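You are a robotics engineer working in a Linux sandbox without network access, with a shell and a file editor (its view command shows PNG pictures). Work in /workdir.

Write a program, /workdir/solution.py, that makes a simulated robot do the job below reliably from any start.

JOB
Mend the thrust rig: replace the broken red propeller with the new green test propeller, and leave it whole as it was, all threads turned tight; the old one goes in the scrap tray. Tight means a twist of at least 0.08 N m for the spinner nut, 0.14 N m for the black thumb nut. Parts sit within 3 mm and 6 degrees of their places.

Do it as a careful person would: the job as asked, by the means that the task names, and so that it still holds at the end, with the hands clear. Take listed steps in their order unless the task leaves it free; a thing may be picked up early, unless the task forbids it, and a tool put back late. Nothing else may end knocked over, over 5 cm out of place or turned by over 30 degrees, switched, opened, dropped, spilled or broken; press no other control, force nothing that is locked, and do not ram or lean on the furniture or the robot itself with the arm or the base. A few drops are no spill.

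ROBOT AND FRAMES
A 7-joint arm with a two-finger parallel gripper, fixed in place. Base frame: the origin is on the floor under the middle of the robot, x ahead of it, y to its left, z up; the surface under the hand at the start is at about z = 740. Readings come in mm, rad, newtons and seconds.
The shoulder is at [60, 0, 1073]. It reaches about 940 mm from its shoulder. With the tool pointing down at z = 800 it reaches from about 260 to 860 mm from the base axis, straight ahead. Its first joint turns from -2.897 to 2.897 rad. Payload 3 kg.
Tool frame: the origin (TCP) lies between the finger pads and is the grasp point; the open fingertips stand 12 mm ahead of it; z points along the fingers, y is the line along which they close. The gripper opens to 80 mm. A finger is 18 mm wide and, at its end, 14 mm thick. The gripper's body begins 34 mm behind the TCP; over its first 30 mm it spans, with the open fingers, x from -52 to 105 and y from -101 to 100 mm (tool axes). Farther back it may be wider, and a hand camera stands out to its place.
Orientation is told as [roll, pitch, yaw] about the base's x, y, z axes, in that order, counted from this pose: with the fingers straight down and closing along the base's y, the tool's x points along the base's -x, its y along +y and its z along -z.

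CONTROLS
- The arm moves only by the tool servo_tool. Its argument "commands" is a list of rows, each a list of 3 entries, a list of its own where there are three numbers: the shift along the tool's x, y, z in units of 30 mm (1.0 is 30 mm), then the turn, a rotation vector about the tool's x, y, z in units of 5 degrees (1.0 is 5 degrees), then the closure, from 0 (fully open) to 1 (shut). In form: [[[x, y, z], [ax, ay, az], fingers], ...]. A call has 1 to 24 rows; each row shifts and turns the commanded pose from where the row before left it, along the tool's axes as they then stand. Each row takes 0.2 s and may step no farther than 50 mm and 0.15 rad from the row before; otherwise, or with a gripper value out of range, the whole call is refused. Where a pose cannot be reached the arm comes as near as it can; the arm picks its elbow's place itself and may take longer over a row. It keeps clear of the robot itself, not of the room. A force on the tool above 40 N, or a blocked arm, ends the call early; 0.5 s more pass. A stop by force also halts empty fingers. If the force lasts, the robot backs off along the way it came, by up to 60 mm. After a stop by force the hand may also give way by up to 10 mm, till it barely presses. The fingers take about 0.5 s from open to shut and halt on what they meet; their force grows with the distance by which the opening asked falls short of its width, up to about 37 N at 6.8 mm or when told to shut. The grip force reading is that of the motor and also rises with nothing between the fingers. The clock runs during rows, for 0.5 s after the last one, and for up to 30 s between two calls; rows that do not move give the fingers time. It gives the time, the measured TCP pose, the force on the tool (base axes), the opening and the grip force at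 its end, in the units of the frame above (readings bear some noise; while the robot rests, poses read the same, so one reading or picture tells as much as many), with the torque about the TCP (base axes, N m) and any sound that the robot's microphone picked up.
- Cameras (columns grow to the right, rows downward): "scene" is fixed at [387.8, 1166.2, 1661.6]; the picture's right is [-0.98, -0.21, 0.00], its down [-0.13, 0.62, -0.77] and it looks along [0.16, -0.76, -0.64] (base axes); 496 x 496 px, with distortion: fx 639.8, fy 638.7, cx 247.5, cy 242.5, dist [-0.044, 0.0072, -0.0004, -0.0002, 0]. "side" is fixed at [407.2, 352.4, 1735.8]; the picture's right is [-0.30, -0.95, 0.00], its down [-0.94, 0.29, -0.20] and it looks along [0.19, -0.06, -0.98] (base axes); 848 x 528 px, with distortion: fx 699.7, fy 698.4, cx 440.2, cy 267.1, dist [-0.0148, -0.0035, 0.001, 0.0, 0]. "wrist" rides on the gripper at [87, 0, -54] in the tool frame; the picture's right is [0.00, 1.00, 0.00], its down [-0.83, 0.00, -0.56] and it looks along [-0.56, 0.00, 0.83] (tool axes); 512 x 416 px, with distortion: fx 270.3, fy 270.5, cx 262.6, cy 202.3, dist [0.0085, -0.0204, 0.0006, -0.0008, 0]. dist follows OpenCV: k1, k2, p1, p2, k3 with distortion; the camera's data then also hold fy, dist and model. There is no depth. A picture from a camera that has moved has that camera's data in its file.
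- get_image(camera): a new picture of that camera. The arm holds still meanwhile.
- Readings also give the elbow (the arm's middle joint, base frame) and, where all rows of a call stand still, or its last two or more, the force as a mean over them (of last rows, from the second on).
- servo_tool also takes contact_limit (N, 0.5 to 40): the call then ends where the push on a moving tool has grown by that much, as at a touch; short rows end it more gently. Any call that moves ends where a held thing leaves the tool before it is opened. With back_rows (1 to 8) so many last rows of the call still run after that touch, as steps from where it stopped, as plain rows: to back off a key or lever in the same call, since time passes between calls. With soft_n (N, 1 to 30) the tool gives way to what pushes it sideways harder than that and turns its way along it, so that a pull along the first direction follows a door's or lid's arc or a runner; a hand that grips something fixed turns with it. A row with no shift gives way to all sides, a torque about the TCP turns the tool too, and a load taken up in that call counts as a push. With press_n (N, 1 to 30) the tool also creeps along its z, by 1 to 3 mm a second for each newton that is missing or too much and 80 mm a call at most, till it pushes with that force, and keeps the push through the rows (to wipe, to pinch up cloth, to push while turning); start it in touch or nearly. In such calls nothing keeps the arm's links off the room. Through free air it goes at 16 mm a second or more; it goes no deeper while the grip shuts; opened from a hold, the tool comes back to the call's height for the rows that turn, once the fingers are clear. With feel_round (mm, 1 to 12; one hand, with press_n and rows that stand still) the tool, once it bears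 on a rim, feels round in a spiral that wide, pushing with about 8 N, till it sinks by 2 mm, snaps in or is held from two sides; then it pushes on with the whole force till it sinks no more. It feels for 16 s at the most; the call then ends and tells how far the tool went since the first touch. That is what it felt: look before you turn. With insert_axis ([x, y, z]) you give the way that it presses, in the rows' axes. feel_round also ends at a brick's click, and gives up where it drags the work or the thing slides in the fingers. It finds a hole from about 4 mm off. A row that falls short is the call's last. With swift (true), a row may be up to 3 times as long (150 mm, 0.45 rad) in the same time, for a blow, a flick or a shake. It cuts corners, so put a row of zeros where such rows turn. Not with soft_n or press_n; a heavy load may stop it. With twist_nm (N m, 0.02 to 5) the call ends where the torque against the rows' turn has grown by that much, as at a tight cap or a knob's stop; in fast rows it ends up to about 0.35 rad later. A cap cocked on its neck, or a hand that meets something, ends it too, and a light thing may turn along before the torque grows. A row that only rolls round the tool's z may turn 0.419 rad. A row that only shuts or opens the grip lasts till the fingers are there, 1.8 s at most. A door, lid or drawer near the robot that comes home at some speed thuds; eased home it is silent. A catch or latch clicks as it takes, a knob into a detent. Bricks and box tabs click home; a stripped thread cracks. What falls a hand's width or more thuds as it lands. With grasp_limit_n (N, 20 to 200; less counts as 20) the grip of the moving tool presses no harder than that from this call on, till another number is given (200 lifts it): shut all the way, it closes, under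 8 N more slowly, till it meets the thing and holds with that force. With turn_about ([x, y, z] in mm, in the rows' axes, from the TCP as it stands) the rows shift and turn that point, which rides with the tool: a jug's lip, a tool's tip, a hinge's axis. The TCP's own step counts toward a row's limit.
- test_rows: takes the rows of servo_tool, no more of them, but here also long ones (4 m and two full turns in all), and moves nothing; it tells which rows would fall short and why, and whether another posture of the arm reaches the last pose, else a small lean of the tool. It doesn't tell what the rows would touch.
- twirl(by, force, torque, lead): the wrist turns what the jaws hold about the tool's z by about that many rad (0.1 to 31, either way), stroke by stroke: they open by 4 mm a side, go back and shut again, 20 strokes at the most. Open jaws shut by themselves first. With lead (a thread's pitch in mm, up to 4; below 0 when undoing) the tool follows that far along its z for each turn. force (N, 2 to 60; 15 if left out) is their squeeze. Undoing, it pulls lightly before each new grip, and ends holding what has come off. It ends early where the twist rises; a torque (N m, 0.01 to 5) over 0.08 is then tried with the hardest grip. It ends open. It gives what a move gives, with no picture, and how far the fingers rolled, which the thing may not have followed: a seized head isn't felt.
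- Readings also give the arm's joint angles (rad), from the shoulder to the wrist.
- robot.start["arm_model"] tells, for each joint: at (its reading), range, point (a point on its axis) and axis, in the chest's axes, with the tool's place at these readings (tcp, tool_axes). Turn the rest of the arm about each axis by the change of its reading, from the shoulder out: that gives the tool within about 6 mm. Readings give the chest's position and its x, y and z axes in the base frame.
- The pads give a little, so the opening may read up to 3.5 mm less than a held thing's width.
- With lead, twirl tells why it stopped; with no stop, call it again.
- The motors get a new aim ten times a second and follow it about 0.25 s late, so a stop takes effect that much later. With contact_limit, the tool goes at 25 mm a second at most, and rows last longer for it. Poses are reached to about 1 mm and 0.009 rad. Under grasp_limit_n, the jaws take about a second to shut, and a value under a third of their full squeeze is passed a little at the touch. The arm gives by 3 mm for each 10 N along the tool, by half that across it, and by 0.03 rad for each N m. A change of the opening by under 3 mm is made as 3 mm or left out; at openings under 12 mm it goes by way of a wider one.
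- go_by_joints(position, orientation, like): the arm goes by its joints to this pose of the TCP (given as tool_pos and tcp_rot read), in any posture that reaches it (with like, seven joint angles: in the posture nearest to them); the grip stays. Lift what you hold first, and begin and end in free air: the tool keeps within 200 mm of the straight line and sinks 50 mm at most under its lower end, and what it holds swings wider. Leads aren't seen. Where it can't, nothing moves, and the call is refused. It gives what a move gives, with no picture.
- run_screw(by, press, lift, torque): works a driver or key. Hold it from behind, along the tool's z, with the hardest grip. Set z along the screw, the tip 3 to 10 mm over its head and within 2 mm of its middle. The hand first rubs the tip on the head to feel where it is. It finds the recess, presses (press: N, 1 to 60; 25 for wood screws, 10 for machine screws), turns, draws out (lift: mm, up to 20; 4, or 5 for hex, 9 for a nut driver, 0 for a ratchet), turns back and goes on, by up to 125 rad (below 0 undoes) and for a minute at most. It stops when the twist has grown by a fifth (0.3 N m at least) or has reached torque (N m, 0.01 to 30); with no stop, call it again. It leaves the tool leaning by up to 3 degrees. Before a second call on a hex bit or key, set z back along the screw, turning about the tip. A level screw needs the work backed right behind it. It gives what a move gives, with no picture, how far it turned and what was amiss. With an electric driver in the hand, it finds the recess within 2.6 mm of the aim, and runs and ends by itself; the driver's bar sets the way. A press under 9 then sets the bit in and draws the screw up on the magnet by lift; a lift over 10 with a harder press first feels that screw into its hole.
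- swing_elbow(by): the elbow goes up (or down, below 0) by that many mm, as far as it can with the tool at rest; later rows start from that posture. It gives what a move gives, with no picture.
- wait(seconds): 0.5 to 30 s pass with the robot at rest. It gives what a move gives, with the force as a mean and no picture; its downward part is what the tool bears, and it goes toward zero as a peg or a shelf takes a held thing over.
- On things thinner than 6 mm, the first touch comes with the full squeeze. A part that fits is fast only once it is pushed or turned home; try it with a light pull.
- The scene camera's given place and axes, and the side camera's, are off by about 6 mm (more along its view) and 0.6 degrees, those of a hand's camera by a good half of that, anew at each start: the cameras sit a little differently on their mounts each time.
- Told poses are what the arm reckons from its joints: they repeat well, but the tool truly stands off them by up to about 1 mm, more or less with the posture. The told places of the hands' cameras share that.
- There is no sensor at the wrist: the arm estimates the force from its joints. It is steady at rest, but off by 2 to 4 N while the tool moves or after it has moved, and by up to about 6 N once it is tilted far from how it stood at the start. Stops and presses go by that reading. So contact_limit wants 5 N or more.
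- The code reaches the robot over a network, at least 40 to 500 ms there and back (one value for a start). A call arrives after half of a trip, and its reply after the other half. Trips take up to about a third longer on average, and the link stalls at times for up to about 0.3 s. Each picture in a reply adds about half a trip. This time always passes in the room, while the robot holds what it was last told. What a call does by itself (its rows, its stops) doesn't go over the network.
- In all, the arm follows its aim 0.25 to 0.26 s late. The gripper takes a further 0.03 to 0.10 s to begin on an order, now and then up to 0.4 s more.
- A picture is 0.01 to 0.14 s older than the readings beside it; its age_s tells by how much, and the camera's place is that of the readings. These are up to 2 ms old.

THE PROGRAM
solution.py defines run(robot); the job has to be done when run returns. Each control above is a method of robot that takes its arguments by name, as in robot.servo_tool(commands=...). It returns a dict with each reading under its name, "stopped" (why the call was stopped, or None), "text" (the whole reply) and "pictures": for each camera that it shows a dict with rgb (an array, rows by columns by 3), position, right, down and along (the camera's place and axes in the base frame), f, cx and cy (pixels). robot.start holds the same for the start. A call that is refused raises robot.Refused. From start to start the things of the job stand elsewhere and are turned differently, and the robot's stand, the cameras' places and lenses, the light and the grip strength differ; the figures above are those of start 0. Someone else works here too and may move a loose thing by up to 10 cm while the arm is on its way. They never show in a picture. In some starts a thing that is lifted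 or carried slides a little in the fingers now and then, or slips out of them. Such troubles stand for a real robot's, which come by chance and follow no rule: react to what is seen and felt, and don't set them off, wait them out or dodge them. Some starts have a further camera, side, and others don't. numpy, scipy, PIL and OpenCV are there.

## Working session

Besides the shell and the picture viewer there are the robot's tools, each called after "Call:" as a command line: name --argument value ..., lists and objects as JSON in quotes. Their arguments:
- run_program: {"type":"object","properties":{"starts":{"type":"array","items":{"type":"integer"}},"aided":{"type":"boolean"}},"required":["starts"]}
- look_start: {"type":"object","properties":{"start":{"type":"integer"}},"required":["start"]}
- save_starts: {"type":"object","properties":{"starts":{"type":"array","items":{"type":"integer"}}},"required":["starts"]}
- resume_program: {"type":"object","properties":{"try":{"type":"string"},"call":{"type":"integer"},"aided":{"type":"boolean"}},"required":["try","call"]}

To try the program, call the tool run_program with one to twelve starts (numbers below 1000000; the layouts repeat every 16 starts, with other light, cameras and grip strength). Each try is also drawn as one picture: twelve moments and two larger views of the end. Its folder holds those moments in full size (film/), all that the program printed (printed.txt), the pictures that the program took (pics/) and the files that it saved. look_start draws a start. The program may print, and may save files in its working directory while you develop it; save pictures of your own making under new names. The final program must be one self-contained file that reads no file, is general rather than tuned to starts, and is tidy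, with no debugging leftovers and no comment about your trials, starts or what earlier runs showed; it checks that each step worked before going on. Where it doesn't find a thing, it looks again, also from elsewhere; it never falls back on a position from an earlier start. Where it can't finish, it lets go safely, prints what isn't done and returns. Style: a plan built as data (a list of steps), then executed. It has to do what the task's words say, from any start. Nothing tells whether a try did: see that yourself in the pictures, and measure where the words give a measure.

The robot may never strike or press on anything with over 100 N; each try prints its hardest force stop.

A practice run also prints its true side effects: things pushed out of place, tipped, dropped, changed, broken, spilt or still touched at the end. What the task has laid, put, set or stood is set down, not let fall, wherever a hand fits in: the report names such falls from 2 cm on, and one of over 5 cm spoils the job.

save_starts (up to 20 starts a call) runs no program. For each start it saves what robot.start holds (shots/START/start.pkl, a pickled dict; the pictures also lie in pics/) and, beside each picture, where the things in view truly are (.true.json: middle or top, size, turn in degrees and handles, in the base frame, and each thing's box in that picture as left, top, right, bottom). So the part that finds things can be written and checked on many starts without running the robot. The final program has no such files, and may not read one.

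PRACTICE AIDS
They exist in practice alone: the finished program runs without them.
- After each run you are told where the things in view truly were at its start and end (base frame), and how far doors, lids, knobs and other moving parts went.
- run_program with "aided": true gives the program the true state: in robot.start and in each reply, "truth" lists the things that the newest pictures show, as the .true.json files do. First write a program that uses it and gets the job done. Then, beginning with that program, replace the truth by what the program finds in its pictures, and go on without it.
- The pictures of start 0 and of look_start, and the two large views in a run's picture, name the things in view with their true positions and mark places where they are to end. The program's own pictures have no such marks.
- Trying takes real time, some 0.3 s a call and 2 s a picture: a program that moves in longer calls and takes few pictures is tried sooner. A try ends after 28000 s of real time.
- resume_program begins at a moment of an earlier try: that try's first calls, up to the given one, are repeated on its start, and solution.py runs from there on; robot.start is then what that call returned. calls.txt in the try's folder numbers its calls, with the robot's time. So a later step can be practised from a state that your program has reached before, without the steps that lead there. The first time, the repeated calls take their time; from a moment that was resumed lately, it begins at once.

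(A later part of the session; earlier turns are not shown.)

```bash
cd /workdir; sed -n 400,790p src/d_job.py
```

```text
            except Exception as trouble:
                print(f'standing down: {trouble}')

    # ------------------------------------------------------------ the rig and the bench

    def find_rig(self):
        self.arm.run(self.arm.jaws(80))
        self.rig = self.search('rig', find_guard, GUARD_SEAT + 3)

    def measure_rig(self):
        """Feel the guard's height, then find its place and the camera's mount from four sides."""
        arm, rough = self.arm, self.rig
        bearing = arm.bearing(rough.place)
        views = [self.look_at(rough.place - heading(bearing) * 60, 260)]
        for quarter in range(4):
            self.travel(self.level(rough.place, 175), bearing - 1.5 + quarter * np.pi / 2)
            views.append(arm.look())
        rough.place = self.level(rough.place, GUARD_SEAT)
        rough = calibrate(views, rough)[1]
        if rough.score < 0.35:
            self.rig = None
            self.find_rig()
            raise Trouble('the guard does not show clearly')
        yaw = nearest_angle(rough.yaw + np.pi / 2, bearing + 0.8, np.pi)
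        self.bench = self.feel_top(rough.place + UP * GUARD_TALL, yaw) - GUARD_SEAT - GUARD_TALL
        arm.run(arm.jaws(80))
        rough.place = self.level(rough.place, GUARD_SEAT)
        arm.mount, self.rig = calibrate(views, rough)
        self.rig.yaw = nearest_angle(self.rig.yaw, bearing, np.pi)
        self.away = nearest_angle(self.rig.yaw + np.pi / 2, bearing, np.pi)
        for part in self.parts.values():
            part.home = self.level(self.rig.place + heading(self.rig.yaw) * part.along, part.seat)
            part.place, part.yaw = part.home, self.rig.yaw

    def feel_top(self, top, yaw):
        """The height of a flat top near `top`, felt with the shut fingers."""
        arm = self.arm
        arm.run(arm.jaws(0))
        self.travel(top + UP * (TIP + 9), yaw)
        height = arm.touch(top[2] + TIP - 8)
        tilt = np.linalg.norm(arm.tilt)
        self.rise()
        if height is None:
            raise Trouble('the fingers felt nothing where they should')
        return height - TIP - (9 * tilt if tilt > 0.02 else 0)

    def survey_bench(self):
        """Find the spare parts, chart the bare wood before the rig and keep a spot on it for each part."""
        rig, green = self.rig, self.parts['green propeller']
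        self.bare = seen = False
        for along in (100, -180):
            view = self.look_at(rig.place + heading(rig.yaw) * along - heading(self.away) * 240, 320, self.away)
            wood, known = self.chart_wood(view)
            self.bare, seen = self.bare | wood, seen | known
        behind = (self.grid - rig.place) @ heading(self.away)
        taken = ndimage.binary_opening(seen & ~self.bare) & (distances(self.grid, rig.place) > 135)
        taken[1::2], taken[:, 1::2] = False, False
        self.clutter = np.concatenate([self.grid[taken & ((height <= CLUTTER) | (behind > 130))] + UP * height
                                       for height in (12, 25, CLUTTER, 70, 110)])
        spare = self.search(green.name, self.finder(green), PEG_SEAT + green.middle)
        green.place, green.yaw = self.level(spare.place, PEG_SEAT), spare.yaw
        self.bare &= behind < 0
        self.shun(green.place, 50)
        self.seek_tray()
        for part in sorted(self.parts.values(), key=lambda one: -one.reach):
            if not part.colour:
                part.spot = self.free_spot(part)

    def seek_tray(self):
        self.tray = self.search('scrap tray', lambda *where: find_tray(*where, self.rig.place), TRAY_RIM - 8, self.tray)
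        return self.tray

    def chart_wood(self, view):
        """Which cells of the bench's grid show bare wood, and which show at all."""
        chart = Chart(view, self.level(self.rig.place, 0), 520, 4.0)
        self.grid = chart.points
        wood = ndimage.binary_closing(wooden(chart) & (chart.rgb[..., 0] > 0.45 * wood_tone(chart)[1]))
        return wood, ndimage.binary_erosion(chart.known, iterations=2)

    def check_spot(self, part):
        """Take whatever has come to lie near the part's spot off the chart of bare wood."""
        wood, known = self.chart_wood(self.look_at(part.spot, 220))
        for other in self.parts.values():
            if not other.on_rig:
                known &= distances(self.grid, other.place) > other.reach
        self.bare &= wood | ~known | (distances(self.grid, part.spot) > part.reach + 30)

    def shun(self, place, radius):
        self.bare &= distances(self.grid, place) > radius

    def room(self, part, place):
        """How far the bare wood reaches round `place`, up to the other loose parts."""
        gaps = [apart(place, other.place) - other.reach + 10 for other in self.parts.values()
                if other is not part and not other.on_rig]
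        return min([distances(self.grid[~self.bare], place).min()] + gaps)

    def free_spot(self, part):
        """Bare wood in easy reach, clear of the rig, the way to it, the edges and the other parts and their spots."""
        spare = ndimage.distance_transform_edt(self.bare) * 4.0 - part.reach
        for other in self.parts.values():
            taken = other.spot if other.on_rig else other.place
            if other is not part and taken is not None:
                spare = np.minimum(spare, distances(self.grid, taken) - other.reach - part.reach)
        reach, away = distances(self.grid, self.arm.shoulder), distances(self.grid, self.rig.place)
        in_the_way = np.maximum(part.reach + 90 - distances(self.grid, self.door(self.guard)), 0)
        worth = np.minimum(spare, 40) + 3 * np.minimum(spare - 12, 0) - 0.1 * away - in_the_way
        worth[(reach < 370) | (reach > 730) | (away < (190 if part is self.guard else 215)) | (spare < 0)] = -np.inf
        if not np.isfinite(worth.max()):
            raise Trouble(f'there is no room for the {part.name}')
        return self.grid[np.unravel_index(np.argmax(worth), worth.shape)]

    # ------------------------------------------------------------ picking parts up

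    def hold(self, part):
        """Have the part in hand, wherever it lies by now; a propeller squarely by its hub."""
        if self.held is part and not (part.colour and part.sag):
            self.check_hold()
        elif part is self.guard:
            self.pick_guard()
        elif part.colour:
            self.pick_propeller(part)
        elif part.at_home:
            self.unscrew(part)
        else:
            self.grab(part, self.seek(part))

    def miss(self, part, what):
        """A loose part that is not where it belongs after all has to be sought."""
        if not part.on_rig and part.at_home:
            part.place = self.level(self.door(part), 0)
        return Trouble(f'the {part.name} {what}')

    def reach_for(self, part, seen, grips, shut=False):
        """Bring the fingertips down round a part that lies anyhow, or shut onto its top; returns its foot.

        Of the grips (yaw, pitch, cost) the roomiest is taken, and one that came to nothing is not soon taken again.
        """
        arm, solids = self.arm, self.solids(part)

        def ground(place):
            under = solids[distances(solids, place) < 4, 2] - self.bench
            top = under[under < HUB_SEAT - 5].max(initial=0)
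            return self.level(place, top if top < 25 else PLATE_TOP)

        sight = seen.place - seen.eye
        foot = ground(seen.place + sight * (ground(seen.place)[2] + part.middle - seen.place[2]) / sight[2])
        choices = []
        for (yaw, pitch, cost), higher in product(grips, (part.tall,) if shut else (0, PLATE_TOP - 1)):
            tilt = pitched(yaw, pitch)
            place = foot + UP * (hover(tilt) + higher) - heading(yaw) * 3 * np.sin(pitch)
            again = sum(apart(place, at) < 15 and abs(yaw - at_yaw) < 0.5 and np.linalg.norm(tilt - at_tilt) < 0.2
                        for at, at_yaw, at_tilt in self.vain_grips)
            choices.append((place, yaw, tilt, cost + 6 * higher + 40 * again))
        place, yaw, tilt = self.roomiest(part, choices, shut)
        self.vain_grips.append((place, yaw, tilt))
        self.rise()
        arm.run(arm.jaws(0 if shut else part.width(part.yaw - yaw) + MARGIN))
        self.travel(place + turn(tilt) @ UP * 14, yaw, tilt)
        arm.send(arm.path(place + turn(tilt) @ UP * 2, step=1.5) + arm.rest(), contact_limit=7)
        arm.touch(self.bench + hover(tilt))
        return foot

    def free_grips(self, seen, askew=None):
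        """Grips at all pitches, and at all yaws or else at these angles to the part's line."""
        bearing = self.arm.bearing(seen.place)
        yaws = ([(seen.yaw + half * np.pi + off, 60 * abs(off)) for half in range(-2, 4) for off in askew] if askew
                else [(bearing + more, 0) for more in np.arange(*TWIST_RANGE, 0.2)])
        return [(yaw, pitch, cost + 20 * abs(pitch) + abs(yaw - bearing))
                for yaw, cost in yaws for pitch in (*PITCH_RANGE, -0.6, -0.45, -0.3, -0.15, 0, 0.15, 0.35)]

    def grab(self, part, seen, grips=None):
        """Pick up a part as it lies; blades that stand over a fallen spinner are first turned aside."""
        for blades in self.propellers:
            if blades.on_rig and part is self.spinner and apart(seen.place, blades.home) < blades.reach:
                self.set_blades(blades, self.rig.yaw)
        grips = grips or self.free_grips(seen, part.colour and (0, -0.35, 0.35, -0.7, 0.7))
        foot = self.reach_for(part, seen, grips)
        if not 1.5 < self.arm.grip(LIGHT) < part.wide + 10:
            raise Trouble(f'the jaws did not get the {part.name}')
        self.lift(part, foot, 8, sag=0.25 * part.reach)
        if part.tight and abs(self.arm.opening - part.wide) < 1.5:
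            self.arm.grip(FIRM)
        self.vain_grips.clear()

    def draw(self, part, seen, way):
        """Press the shut fingertips on a propeller and draw it along the bench."""
        arm = self.arm
        foot = self.reach_for(part, seen, self.free_grips(seen), shut=True)
        arm.send(arm.rest(5) + arm.path(arm.aim + way, step=4.0), press_n=7, insert_axis=(-arm.axes[2]).tolist())
        arm.sync()
        part.place = self.level(foot + way, 0)

    def lay_free(self, part):
        """See that a loose part lies on open wood, with room for the hand all round."""
        back = heading(self.away)
        for _ in range(4):
            if part.at_home and not self.held:
                self.hold(part)
            if self.held:
                self.set_aside(part)
            seen = self.seek(part)
            at_rig = apart(seen.place, self.rig.place) < (135 if part.colour else 205)
            if not at_rig and self.room(part, seen.place) > 25 and not self.arm.lean(part.place).any():
                return seen
            if at_rig and part.colour:
                self.draw(part, seen, back * np.dot(self.door(part) - seen.place - back * 10, back))
            else:
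                self.grab(part, seen)
        raise Trouble(f'the {part.name} does not lie free')

    def lay_flat(self, part):
        """Feel whether a fallen propeller lies flat; one that stands on edge is drawn sideways to topple it."""
        for _ in range(4):
            seen = self.lay_free(part)
            top = self.feel_top(self.level(seen.place, part.wide), self.arm.bearing(seen.place))
            if top < self.bench + part.tall + 2.5:
                return seen
            aside = heading(seen.yaw + np.pi / 2) * 30
            self.draw(part, seen, max(aside, -aside, key=lambda way: self.room(part, seen.place + way)))
        raise Trouble(f'the {part.name} does not lie flat')

    def tip_over(self, nut, yaw):
        """Turn the nut's side that faces along `yaw` downward; returns the way that its top faces then.

        The hand has to lean for that. Where it has no room to, the nut is first swivelled on the bench.
        """
        seen = self.seek(nut)
        arm, pose = self.arm, nut.place + UP * nut.grip
        grips = [(yaw + swivel + np.pi * half, PITCH_RANGE[1 - half % 2], 10 * abs(swivel))
                 for swivel in np.arange(-3, 4) * np.pi / 4 for half in range(-3, 4)]
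        _, best, tilt = self.roomiest(nut, [(pose, one, pitched(one, pitch), cost) for one, pitch, cost in grips])
        pitch = np.dot(tilt, pitched(best, 1))
        swivel = nearest_angle(best + np.pi * (pitch < 0) - yaw, 0)
        if abs(swivel) > 0.1:
            arm.run(arm.jaws(nut.wide + MARGIN))
            self.travel(pose, nearest_angle(yaw, arm.bearing(pose) + 0.8 - swivel / 2, np.pi))
            arm.grip(LIGHT)
            arm.run(arm.roll(arm.yaw + swivel, sweep=0.2) + arm.jaws(nut.wide + MARGIN) + arm.rest())
            seen = self.seek(nut)
        self.grab(nut, seen, [(best, pitch, 0)])
        nut.lean = pitched(0, sum(PITCH_RANGE)) - nut.lean
        nut.in_hand = orientation(0, nut.lean).T @ -UP * hover(nut.lean)
        self.set_aside(nut)
        return self.arm.yaw + np.pi * (np.dot(nut.lean, pitched(0, 1)) > 0)

    def stand_up(self, nut):
        """Turn a lying nut square to the jaws, feel which end of the spinner is its foot, and tip it onto that."""
        arm, pose = self.arm, nut.place + UP * nut.grip
        yaws = arm.bearing(pose) - 0.4 + np.arange(4) * np.pi / 4
        arm.run(arm.jaws(46))
        self.travel(pose, yaws[0])
        for yaw in yaws:
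            arm.run(arm.jaws(46) + arm.roll(yaw) + arm.rest())
            if arm.grip(LIGHT) < min(nut.wide, nut.tall) + 1.3:
                break
        if nut.along:
            yaw += np.pi / 2
        else:
            arm.run(arm.jaws(30) + arm.path(pose + heading(yaw) * 15, step=8.0) + arm.rest())
            yaw += np.pi * (arm.grip(LIGHT) < 13.3)
        arm.run(arm.jaws(34) + arm.rest())
        self.tip_over(nut, yaw)

    def turn_over(self, nut):
        yaw = self.arm.bearing(nut.place)
        for _ in range(2):
            yaw = self.tip_over(nut, yaw)

    def centre_nut(self, nut):
        """Two grips at right angles bring a nut that stands on open wood onto the hand's axis."""
        arm = self.arm
        for _ in range(4):
            seen = self.lay_free(nut)
            bearing, either = arm.bearing(seen.place), nut.place + UP * (nut.tall + nut.wide) / 2
            if not nut.fell or -1.8 < self.feel_top(either, bearing) - self.bench - nut.tall < 3:
                break
            self.stand_up(nut)
        else:
            raise Trouble(f'the {nut.name} does not stand up')
        facing = np.clip(nearest_angle(direction(self.rig.place - seen.place), bearing), bearing - 1.5, bearing + 1.5)
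        foot = self.level(self.come_close(nut, seen, facing + np.pi / 2, 75).place, 0)
        arm.run(arm.jaws(nut.wide + 24) + arm.path(foot + UP * (nut.tall + TIP + 8), step=20))
        arm.creep(foot + UP * nut.grip)
        arm.settle(foot + UP * nut.grip, facing + np.pi / 2, NO_TILT, within=0.7)
        self.shut_on(nut, LIGHT)
        first = arm.place
        arm.run(arm.jaws(nut.wide + MARGIN) + arm.roll(facing) + arm.rest())
        self.shut_on(nut, LIGHT)
        ahead = arm.axes[:, 0] * [1, 1, 0]
        foot = self.level(arm.place + ahead * np.dot(first - arm.place, ahead), 0)
        lean = np.linalg.norm(self.thread_tilt(nut, cone=True))
        if lean:
            tilt = pitched(arm.yaw, lean)
            pose = self.nut_pose(nut, foot, tilt)
            arm.run(arm.jaws(nut.wide + 6) + arm.path(arm.aim + pose - arm.place, tilt=tilt, step=2.0) + arm.rest())
            arm.settle(pose, arm.yaw, tilt)
        self.shut_on(nut)
        self.lift(nut, foot, 8)

    def grip_top(self, part, foot, yaw, slant=NO_TILT):
        """From close above, shut the jaws on the guard's block or on a hub."""
        arm, up = self.arm, turn(slant) @ UP
        pose = foot + up * part.grip
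        tilt = slant if slant.any() else arm.lean(pose)
        near = pose + up * max(24, np.dot(arm.aim - pose, up) - 70)
        arm.run(arm.jaws(part.width() + MARGIN) + arm.path(near, yaw, tilt))
        arm.creep(pose)
        arm.settle(pose, yaw, tilt, within=0.4)
        self.shut_on(part)

    def pick_guard(self):
        """Grip the guard's block, square to the guard, which may lean on something after a fall."""
        arm, guard = self.arm, self.guard
        if guard.at_home:
            place, axes = guard.home, spin(self.rig.yaw)
            yaw = nearest_angle(self.rig.yaw, arm.bearing(place) + 0.8, np.pi)
            self.travel(self.level(place, self.CLEAR), yaw)
            view = arm.look()
        else:
            seen = self.seek(guard)
            up = turn(seen.tilt) @ UP
            pose = seen.place + up * (guard.grip - guard.middle)
            tilt = max(seen.tilt, arm.lean(pose), key=np.linalg.norm)
            yaw = self.roomiest(guard, [(pose, one, tilt, cost + 30 * askew) for askew in (0, np.pi / 2)
                                        for one, cost in self.yaws_along(pose, seen.yaw - askew)])[1]
            self.travel(pose + up * 90 - heading(yaw) * 16, yaw, tilt)
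            view = arm.look()
            seen = find_guard(view, seen.place, 40, seen.tilt) or seen
            place, axes = seen.place - up * guard.middle, turn(seen.tilt) @ spin(seen.yaw)
        doubt = 20 if guard.fell else 1
        foot, axes, share = locate_guard(view, place, axes, [5, 5, 0.3 * doubt], [0.005 * doubt, 0.005 * doubt, 0.1])
        if share < (0.18 if guard.fell else 0.3):
            raise self.miss(guard, 'does not show clearly')
        bar, slant = yaw_and_tilt(axes @ HAND_DOWN, yaw)
        if np.linalg.norm(slant) < 0.04:
            slant = NO_TILT
        if abs(foot[2] - place[2]) < 2:
            foot = at_height(foot, place[2])
        yaw = nearest_angle(bar, yaw, np.pi / 2)
        guard.askew = nearest_angle(bar - yaw, 0.5, np.pi)
        self.grip_top(guard, foot, yaw, slant)
        self.lift(guard, foot, 20, sag=guard.reach * np.linalg.norm(slant))
        guard.lean = NO_TILT

    def blades_on_shaft(self, part):
        """The yaw of the hand that grips the propeller on the shaft."""
        bearing = self.arm.bearing(part.home)
        for aside in (0, 1.5):
            seen = self.finder(part)(self.look_at(part.home, self.CLEAR, bearing + aside), part.home + UP * 5, 10)
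            if seen is not None and apart(seen.place, part.home) < 20:
                part.yaw = nearest_angle(seen.yaw, bearing + 0.8, np.pi)
                return part.yaw
        raise self.miss(part, 'does not show on the shaft')

    def set_blades(self, part, line):
        """Turn a propeller that sits loose on the shaft till its blades lie along `line`."""
        arm = self.arm
        for _ in range(4):
            yaw = self.blades_on_shaft(part)
            off = nearest_angle(line - yaw, 0, np.pi)
            if abs(off) < 0.04:
                return
            self.grip_top(part, part.home, yaw)
            arm.run(arm.roll(arm.yaw + off, sweep=0.05) + arm.rest())
            self.let_go(part)
        raise Trouble(f'the blades of the {part.name} do not stay in line')

    def pick_propeller(self, part):
        """Grip the hub across the blades."""
        if part.at_home:
            foot, yaw = part.home, self.blades_on_shaft(part)
        else:
            seen = self.lay_flat(part) if part.fell else self.seek(part)
            pose = part.place + UP * part.grip
            yaws = self.yaws_along(pose, seen.yaw)
            yaw = self.roomiest(part, [(pose, one, self.arm.lean(pose), cost) for one, cost in yaws])[1]
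            seen = self.come_close(part, seen, yaw, 125)
            yaw = nearest_angle(seen.yaw, yaw, np.pi)
            foot = self.locate_hub(part, seen, yaw)
            if foot[2] > self.bench + TRAY_FLOOR + 1:
                self.shun(foot, 50)
        self.grip_top(part, foot, yaw)
        self.lift(part, foot, 20 if part.at_home else 14)

    def locate_hub(self, part, seen, yaw):
        """The foot of a loose propeller's hub, from its bore as seen from two sides."""
        arm = self.arm
        across = yaw + np.pi / 2 * np.sign(arm.bearing(seen.place) + 0.3 - yaw)
        top = seen.place + UP * (HUB_TALL - part.middle)
        weight, pull = np.zeros((3, 3)), np.zeros(3)
        for side in (across, yaw):
```

```bash
cd /workdir; sed -n 790,1126p src/d_job.py; cat dev/trace.py
```

```text
        for side in (across, yaw):
            arm.run(arm.roll(side))
            arm.creep(self.level(seen.place - heading(side) * 20, 88))
            view = arm.look()
            bore = find_hole(view, top, 14)
            if bore is None:
                raise Trouble(f'the hub of the {part.name} does not show')
            ray = (bore.place - view.eye) / np.linalg.norm(bore.place - view.eye)
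            sideways = np.eye(3) - np.outer(ray, ray)
            weight, pull = weight + sideways, pull + sideways @ view.eye
        top = np.linalg.solve(weight, pull)
        rest = min((0.0, TRAY_FLOOR, PEG_SEAT), key=lambda one: abs(self.bench + one + HUB_TALL - top[2]))
        if abs(self.bench + rest + HUB_TALL - top[2]) > 4:
            raise Trouble(f'the hub of the {part.name} does not show clearly')
        part.place = self.level(top, rest)
        return part.place

    # ------------------------------------------------------------ threads

    def thread_tilt(self, nut, cone):
        """The lean that the hand needs at this nut; a swing round it needs a little more."""
        tilt = self.arm.lean(nut.home + UP * (nut.grip + 6))
        size = np.linalg.norm(tilt)
        return tilt * (1 / np.cos(self.CONE) + 0.005 / size) if cone and size else tilt

    @staticmethod
    def nut_pose(nut, foot, tilt):
        """The TCP for a grip on a nut; a leaning hand stands higher, to keep its fingertips clear."""
        return foot + UP * (nut.grip - 6) + turn(tilt) @ UP * (6 + 26 * np.linalg.norm(tilt))

    def stroke_start(self, nut, way, cone):
        """Yaw and tilt at which a stroke begins; `way` is 1 to tighten, -1 to undo."""
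        bearing, tilt = self.arm.bearing(nut.home), self.thread_tilt(nut, cone)
        if cone:
            return bearing + way * self.CONE, spin(way * self.CONE) @ tilt
        return bearing + TWIST_RANGE[way > 0], tilt

    def regrip(self, nut, way, cone, force):
        """Open, go back round the nut with the fingertips lifted clear, and grip it again."""
        arm = self.arm
        yaw, tilt = self.stroke_start(nut, way, cone)
        pose = self.nut_pose(nut, nut.home + UP * max(nut.rise, 1.5), tilt)
        if apart(arm.place, pose) > 6 or arm.place[2] > pose[2] + 8:
            arm.run(arm.jaws(nut.wide + 12))
            self.travel(pose, yaw, tilt)
        else:
            arm.run(arm.jaws(nut.wide + 9) + arm.path(arm.aim + UP * 4) + arm.roll(yaw))
            arm.sync()
            arm.run(arm.path(pose, yaw, tilt) + arm.rest())
        arm.settle(pose, arm.measured()[1], tilt, within=0.7, tries=2)
        self.shut_on(nut, force)

    def turn_nut(self, nut, way, cone, twist=None, angle=None, sweep=0.41):
        """One stroke with the jaws shut. Returns whether the twist stopped it."""
        arm = self.arm
        angle = angle or (2 * self.CONE if cone else STROKE)
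        before, (start, yaw, tilt) = arm.measured()[1], (arm.aim, arm.yaw, arm.tilt)
        climb = -way * angle * LEAD / (2 * np.pi) * (way < 0 or nut.rise > 2)
        if cone:
            rows = []
            for share in np.linspace(0, 1, int(np.ceil(angle / min(sweep, 0.1))) + 1)[1:]:
                swung = spin(-way * angle * share) @ tilt
                shift = self.nut_pose(nut, start, swung) - self.nut_pose(nut, start, tilt) + UP * climb * share
                rows.append(arm.row(start + shift, yaw - way * angle * share, swung))
        else:
            rows = arm.roll(yaw - way * angle, climb, sweep)
        stopped = arm.send(rows, **({'twist_nm': twist} if twist else {}))
        if stopped and 'torque' not in stopped:
            raise Trouble(stopped)
        nut.rise = float(np.clip(nut.rise + (arm.measured()[1] - before) * LEAD / (2 * np.pi), 0, nut.lead_in + 0.5))
        return bool(stopped)

    def comes_free(self):
        """A light pull, and back: does the gripped nut follow the hand?"""
        arm = self.arm
        height, aim = arm.place[2], arm.aim
        arm.send(arm.path(at_height(aim, max(aim[2], height) + 3.4), step=1.2) + arm.rest(2))
        follows = arm.place[2] - height > 1.7
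        arm.run(arm.path(aim))
        return follows

    def unscrew(self, nut):
        """Turn the nut till a pull lifts it, then take it off with the hand's back to the rig."""
        leaning = self.thread_tilt(nut, cone=False).any()
        if nut.on_rig:
            self.sight_post(nut)
            if leaning:
                self.regrip(nut, -1, True, FIRM)
                self.turn_nut(nut, -1, True)
            for _ in range(16):
                self.regrip(nut, -1, False, LIGHT if leaning else FIRM)
                self.turn_nut(nut, -1, False)
                if nut.rise > nut.lead_in - 1.5 and self.comes_free():
                    break
            else:
                raise GiveUp(f'the {nut.name} does not come off')
        nut.rise = nut.lead_in
        try:
            self.regrip(nut, -1, True, FIRM)
        except Trouble:
            raise self.miss(nut, 'is not on its thread')
        self.lift(nut, nut.home + UP * nut.rise, 10)

    def sight_post(self, nut):
        """Take a thumb nut's place anew with the arm in the posture that it will work in."""
        if not nut.along or nut.rise:
            return
        arm, rig = self.arm, self.rig
        arm.run(arm.jaws(80))
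        self.travel(self.level(nut.home, self.CLEAR), arm.bearing(nut.home))
        place, axes, share = locate_guard(arm.look(), rig.place, spin(rig.yaw), [0.5, 0.5, 0.5], [0.001, 0.001, 0.002])
        if share > 0.3:
            nut.home = self.level(place + axes[:, 0] * nut.along, nut.seat)

    def start_thread(self, nut):
        """Set the nut on its thread and turn it till a pull no longer lifts it."""
        arm = self.arm
        cone = self.thread_tilt(nut, cone=False).any()
        if nut is self.spinner and nut.fell:
            self.lay_free(nut)
            self.set_blades(self.parts['green propeller'], self.blade_yaw)
        self.centre_nut(nut)
        yaw, tilt = self.stroke_start(nut, 1, True)
        pose = nut.home + UP * nut.lead_in - orientation(yaw, tilt) @ nut.in_hand
        self.carry(pose, yaw, tilt)
        for ahead, aside in ((0, 0), (0, 0), (1.3, 0), (-1.3, 0), (0, 1.3), (0, -1.3)):
            arm.close_in(pose + UP * 8 + spin(yaw) @ [ahead, aside, 0], yaw, tilt)
            height = arm.touch(pose[2] - 4)
            self.check_hold()
            upside_down = nut.fell and nut.along and (height is None or height < pose[2] - 2)
            if height is not None and height < pose[2] + 2.5 and not upside_down:
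                nut.rise = nut.lead_in
                self.turn_nut(nut, 1, cone, angle=None if cone else self.CONE - TWIST_RANGE[0])
                if not self.comes_free():
                    self.check_hold()
                    self.held, nut.on_rig, nut.place = None, True, nut.home
                    return
            arm.creep(at_height(arm.aim, pose[2] + 14))
            self.check_hold()
            if upside_down:
                self.set_aside(nut)
                self.turn_over(nut)
                raise Trouble(f'the {nut.name} sank too far onto its stud, and has been turned over')
        raise Trouble(f'the {nut.name} did not take the thread')

    def pull_up(self, nut, cone):
        """Turn the nut with a hard grip, then try it twice: does it at once take more than the twist asked?"""
        self.regrip(nut, 1, cone, WRENCH)
        self.turn_nut(nut, 1, cone, twist=nut.tight + 0.2, angle=0.9, sweep=0.1)
        for _ in range(2):
            self.regrip(nut, 1, cone, WRENCH)
            if not self.turn_nut(nut, 1, cone, twist=nut.tight + 0.06, angle=0.3, sweep=0.04):
                return False
        return True

    def tighten(self, nut):
        """Run the nut down till it takes its twist, and feel that it sits on its seat."""
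        arm = self.arm
        leaning = self.thread_tilt(nut, cone=False).any()
        if leaning:
            self.regrip(nut, 1, True, FIRM)
            self.turn_nut(nut, 1, True)
        for _ in range(int(nut.rise / LEAD * 1.2) + 4):
            self.regrip(nut, 1, False, LIGHT)
            left = (nut.rise + 0.1) / LEAD * 2 * np.pi
            self.turn_nut(nut, 1, False, angle=left if nut.rise and left < STROKE else STROKE)
            if not nut.rise and self.pull_up(nut, leaning):
                break
        else:
            raise Trouble(f'the {nut.name} does not get tight')
        if self.comes_free():
            nut.on_rig = False
            raise Trouble(f'the {nut.name} is not on its thread')
        self.let_go(nut)
        nut.rise = max(self.feel_top(nut.home + UP * nut.tall, arm.yaw) - nut.home[2] - nut.tall, 0.0)
        if nut.rise > 1.5:
            raise Trouble(f'the {nut.name} stands over its seat')
        nut.rise = 0.0

    # ------------------------------------------------------------ the steps of the plan

    def take_off(self, name):
        part = self.parts[name]
        if part.on_rig:
            self.check_spot(part)
        self.hold(part)
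        self.set_aside(part)

    def note_blades(self, name):
        self.blade_yaw = self.blades_on_shaft(self.parts[name])

    def screw_on(self, name):
        nut = self.parts[name]
        if not nut.on_rig:
            self.start_thread(nut)
        self.tighten(nut)

    def scrap(self, name):
        """Set the propeller down in the middle of the tray, along its length."""
        arm, part = self.arm, self.parts[name]
        tray = self.seek_tray()
        self.hold(part)
        across = heading(tray.yaw + np.pi / 2)
        spot = self.level(tray.place + across * 10 * np.sign(np.dot(across, arm.shoulder - tray.place)), TRAY_FLOOR)
        self.lower_onto(part, spot, self.yaws_along(spot, tray.yaw))
        round_it = Chart(arm.look(), at_height(arm.place, spot[2]) - heading(arm.yaw) * 20, 22, 1.0)
        if wooden(round_it).sum() > 0.3 * round_it.known.sum():
            raise Trouble('the tray is no longer under the hand')
        self.note_left(part)
        self.let_go(part)
        tray = self.seek_tray()
        seen = self.finder(part)(arm.look(), self.level(tray.place, TRAY_FLOOR + 5), 40)
        if seen is None or any(np.abs((seen.place - tray.place) @ spin(tray.yaw))[:2] > (50, 40)):
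            raise Trouble(f'the {name} does not show in the tray')

    def mount_propeller(self, name):
        """Slip the hub over the shaft, then set the blades as the old ones stood."""
        arm, part = self.arm, self.parts[name]
        if not part.on_rig:
            self.hold(part)
            yaw, clear = self.blade_yaw, SHAFT_TOP - HUB_SEAT
            pose = part.home - orientation(yaw) @ part.in_hand
            self.carry(pose, yaw, NO_TILT)
            for ahead, aside in ((0, 0), (1.4, 0), (-1.4, 0), (0, 1.4), (0, -1.4), (2.8, 0), (-2.8, 0)):
                arm.close_in(pose + UP * (clear + 4) + spin(yaw) @ [ahead, aside, 0], yaw, NO_TILT)
                height = arm.touch(pose[2] - 3)
                self.check_hold()
                if height is not None and height < pose[2] + 8:
                    break
                arm.creep(at_height(arm.aim, pose[2] + clear + 14))
            else:
                self.set_aside(part)
                raise Trouble(f'the {name} does not go on the shaft')
            part.on_rig, part.place = True, part.home
            self.let_go(part)
        self.set_blades(part, self.blade_yaw)

    def mount_guard(self):
        """Set the guard over its two studs, aimed by how it shows in the hand."""
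        arm, guard = self.arm, self.guard
        near, far = (part.home for part in self.parts.values() if part.along)
        home, clear = at_height((near + far) / 2, guard.home[2]), STUD_TOP - GUARD_SEAT
        bar = direction(far - near)
        if not guard.on_rig:
            self.hold(guard)
            yaw = nearest_angle(bar - guard.askew, arm.bearing(home) + 0.8, np.pi)
            bar = yaw + guard.askew
            self.carry(home, yaw, NO_TILT)
            place, axes = guard.in_hand, HAND_DOWN @ spin(guard.askew)
            for ahead, aside in ((0, 0), (0, 0), (1.2, 0), (-1.2, 0), (0, 1.2), (0, -1.2)):
                view = arm.look()
                hand, hand_axes = view.tool
                place, axes, share = locate_guard(view, hand + hand_axes @ place, hand_axes @ axes,
                                                  [4, 4, 4], [0.1, 0.1, 0.03])
                if share < 0.25:
                    self.set_aside(guard)
                    raise Trouble('the guard does not show clearly in the hand')
                place, axes = hand_axes.T @ (place - hand), hand_axes.T @ axes
                yaw, tilt = yaw_and_tilt(spin(bar) @ axes.T, yaw)
                pose = home - orientation(yaw, tilt) @ place
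                arm.close_in(pose + UP * (clear + 3) + spin(bar) @ [ahead, aside, 0], yaw, tilt)
                height = arm.touch(pose[2] - 4)
                self.check_hold()
                if height is not None and height < pose[2] + 3:
                    break
                arm.creep(at_height(arm.aim, pose[2] + clear + 13))
            else:
                self.set_aside(guard)
                raise Trouble('the guard does not go on its posts')
            guard.on_rig, guard.place, guard.yaw = True, home, bar
            self.let_go(guard)
        try:
            self.check_guard()
        except Trouble:
            guard.on_rig, guard.fell = False, True
            raise

    def check_guard(self):
        rig = self.rig
        self.travel(self.level(rig.place, 175), self.arm.bearing(rig.place))
        place, axes, share = locate_guard(self.arm.look(), rig.place, spin(rig.yaw), [4, 4, 4], [0.1, 0.1, 0.1])
        if share < 0.3 or np.linalg.norm(place - rig.place) > 2.5 or axes[2, 2] < np.cos(0.035):
            raise Trouble('the guard does not sit on its posts')

    def withdraw(self):
        arm = self.arm
        bearing = arm.bearing(self.rig.place)
        arm.run(arm.jaws(80))
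        self.travel(self.level(self.rig.place - heading(bearing) * 220, 320), bearing)


PLAN = [
    ('find the rig', Job.find_rig),
    ('measure the rig', Job.measure_rig),
    ('survey the bench', Job.survey_bench),
    ('look over the whole rig', Job.note_scene),
    ('take off the near thumb nut', Job.take_off, 'near thumb nut'),
    ('take off the far thumb nut', Job.take_off, 'far thumb nut'),
    ('take off the guard', Job.take_off, 'guard'),
    ('note how the blades stand', Job.note_blades, 'red propeller'),
    ('look over the open rig', Job.note_scene),
    ('take off the spinner nut', Job.take_off, 'spinner nut'),
    ('put the red propeller in the scrap tray', Job.scrap, 'red propeller'),
    ('put the green propeller on the shaft', Job.mount_propeller, 'green propeller'),
    ('look over the rig with its new propeller', Job.note_scene),
    ('screw the spinner nut on tight', Job.screw_on, 'spinner nut'),
    ('put the guard on its posts', Job.mount_guard),
    ('look over the rig with its guard', Job.note_scene),
    ('screw the near thumb nut on tight', Job.screw_on, 'near thumb nut'),
    ('screw the far thumb nut on tight', Job.screw_on, 'far thumb nut'),
    ('check the guard', Job.check_guard),
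    ('take the hand clear', Job.withdraw),
]
TRIES = 8


def attempt(job, title, action, *arguments):
    for _ in range(TRIES):
        try:
            return action(job, *arguments)
        except Trouble as trouble:
            print(f'{title}: {trouble}')
            job.recover()
    raise GiveUp(f'{TRIES} tries failed')


def run(robot):
    job = Job(robot)
    for number, step in enumerate(PLAN):
        try:
            attempt(job, *step)
        except Exception as reason:
            job.stand_down()
            print(f'Stopped at "{step[0]}": {reason!r}.')
            print('Not done: ' + '; '.join(title for title, *_ in PLAN[number:]) + '.')
            return
    print('The rig is mended.')


# ================= dev tracing (not part of the final program)
import pickle as _pk, sys as _sys, traceback as _tb
np.set_printoptions(precision=2, suppress=True, linewidth=250)
_LOG = open('log.txt', 'w', buffering=1)
_N = [0, 0]
def _log(*a): print(*a, file=_LOG)
_call = Arm.call
def _who():
    f = _sys._getframe(2); names = []
    while f and f.f_code.co_name not in ('attempt', '_attempt2'):
        n = f.f_code.co_name
        if n not in ('send', 'run', 'wrapped', '<lambda>'): names.append(n)
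        f = f.f_back
    return '<'.join(names[:3])
def _traced(self, control, **k):
    r = _call(self, control, **k); _N[0] += 1
    if control == 'get_image':
        _N[1] += 1; name = 'v%03d' % _N[1]
        pic = dict(r['pictures'][k['camera']]); cv2.imwrite(name + '.png', np.asarray(pic.pop('rgb'))[:, :, ::-1])
        _pk.dump(dict(pic=pic, p=self.place, R=self.axes, mount=self.mount, cam=k['camera'], truth=r.get('truth')), open(name + '.pkl', 'wb'))
        T = [(t['name'].replace('propeller', 'p')[:9], t['centre'], t['yaw'], t.get('tilt')) for t in (r.get('truth') or []) if 'centre' in t and 'leaflet' not in t['name'] and apart(t['centre'], self.place) < 95]
        _log('%4d %6.1f %s %s %s' % (_N[0], self.now['t'], name, _who(), k['camera']), str(T).replace('.0', '') if T else '')
    else:
        p, yaw, tilt = self.measured(); extra = [l[:110] for l in r['text'].split('\n') if l.startswith(('stopped', 'sound', 'heard', 'fingers')) or 'short' in l or 'microphone' in l]
        _log('%4d %6.1f %s' % (_N[0], r['t'], _who()), ' '.join('%s=%.3g' % (a[:5], b) for a, b in k.items() if np.isscalar(b)), p.round(1), 'y%.2f' % yaw, np.degrees(tilt[:2]).round(1), 'F', np.array(r.get('mean force', r['force'])).round(1), 'Tz %.2f' % r['torque'][2], 'op', r['opening'], 'g', r['gripper_force'], 'q%.1f,%.1f,%.1f,%.1f' % tuple(np.array(r['joint angles'])[[0, 1, 2, 4]]), ' | '.join(extra))
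    return r
Arm.call = _traced
def _wrap(owner, name):
    f = owner[name] if isinstance(owner, dict) else getattr(owner, name)
    def wrapped(*a, **k):
        out = f(*a, **k)
        if _sys._getframe(1).f_code.co_name not in ('find_leaning_guard', '<listcomp>'): _log('            =', name, str(out).replace('array', '').replace('\n', '').replace('np.float64', '').replace(', tilt=None', '').replace(', eye=None', '')[:260])
        return out
    owner.__setitem__(name, wrapped) if isinstance(owner, dict) else setattr(owner, name, wrapped)
for _n in ('find_guard', 'find_tray', 'find_propeller', 'find_hole', 'find_nuts', 'find_changes', 'find_leaning_guard', 'calibrate', 'locate_guard'): _wrap(globals(), _n)
for _n in ('feel_top', 'free_spot', 'locate_hub', 'blades_on_shaft', 'comes_free', 'turn_nut', 'roomiest', 'tip_over'): _wrap(Job, _n)
_wrap(Arm, 'touch')
def _snap(owner, name, before, after):
    f = getattr(owner, name)
    def wrapped(self, *a, **k):
        arm = getattr(self, 'arm', self)
        if before: arm.look()
        out = f(self, *a, **k)
        if after: arm.look()
        return out
    setattr(owner, name, wrapped)
_snap(Job, 'lift', 1, 1); _snap(Job, 'let_go', 1, 1); _snap(Arm, 'close_in', 0, 1); _snap(Job, 'recover', 1, 0)
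_attempt = attempt
def _attempt2(job, title, *a):
    _log('#### %s t=%.0f' % (title, job.arm.now['t']))
    try: return _attempt(job, title, *a)
    except (Trouble, GiveUp): raise
    except Exception:
        _log(_tb.format_exc()); _print(_tb.format_exc()[-600:]); raise
attempt = _attempt2
_print = print
def print(*a, **k):
    if 'file' not in k: _print('!!!!', *a, file=_LOG)
    _print(*a, **k)
_run = run
def run(robot):
    _log([(t['name'], t.get('centre'), t['size'], t['yaw']) for t in robot.start.get('truth', []) if 'leaflet' in t['name'] or 'tray' in t['name']])
    try: _run(robot)
    except Exception:
        _log(_tb.format_exc()); raise
```

```bash
cd /workdir; dev/build.sh clean; cmp solution.py <(cat src/a_head.py src/b_see.py src/c_arm.py src/d_job.py) && echo same
```

```text
1834 solution.py
same
```

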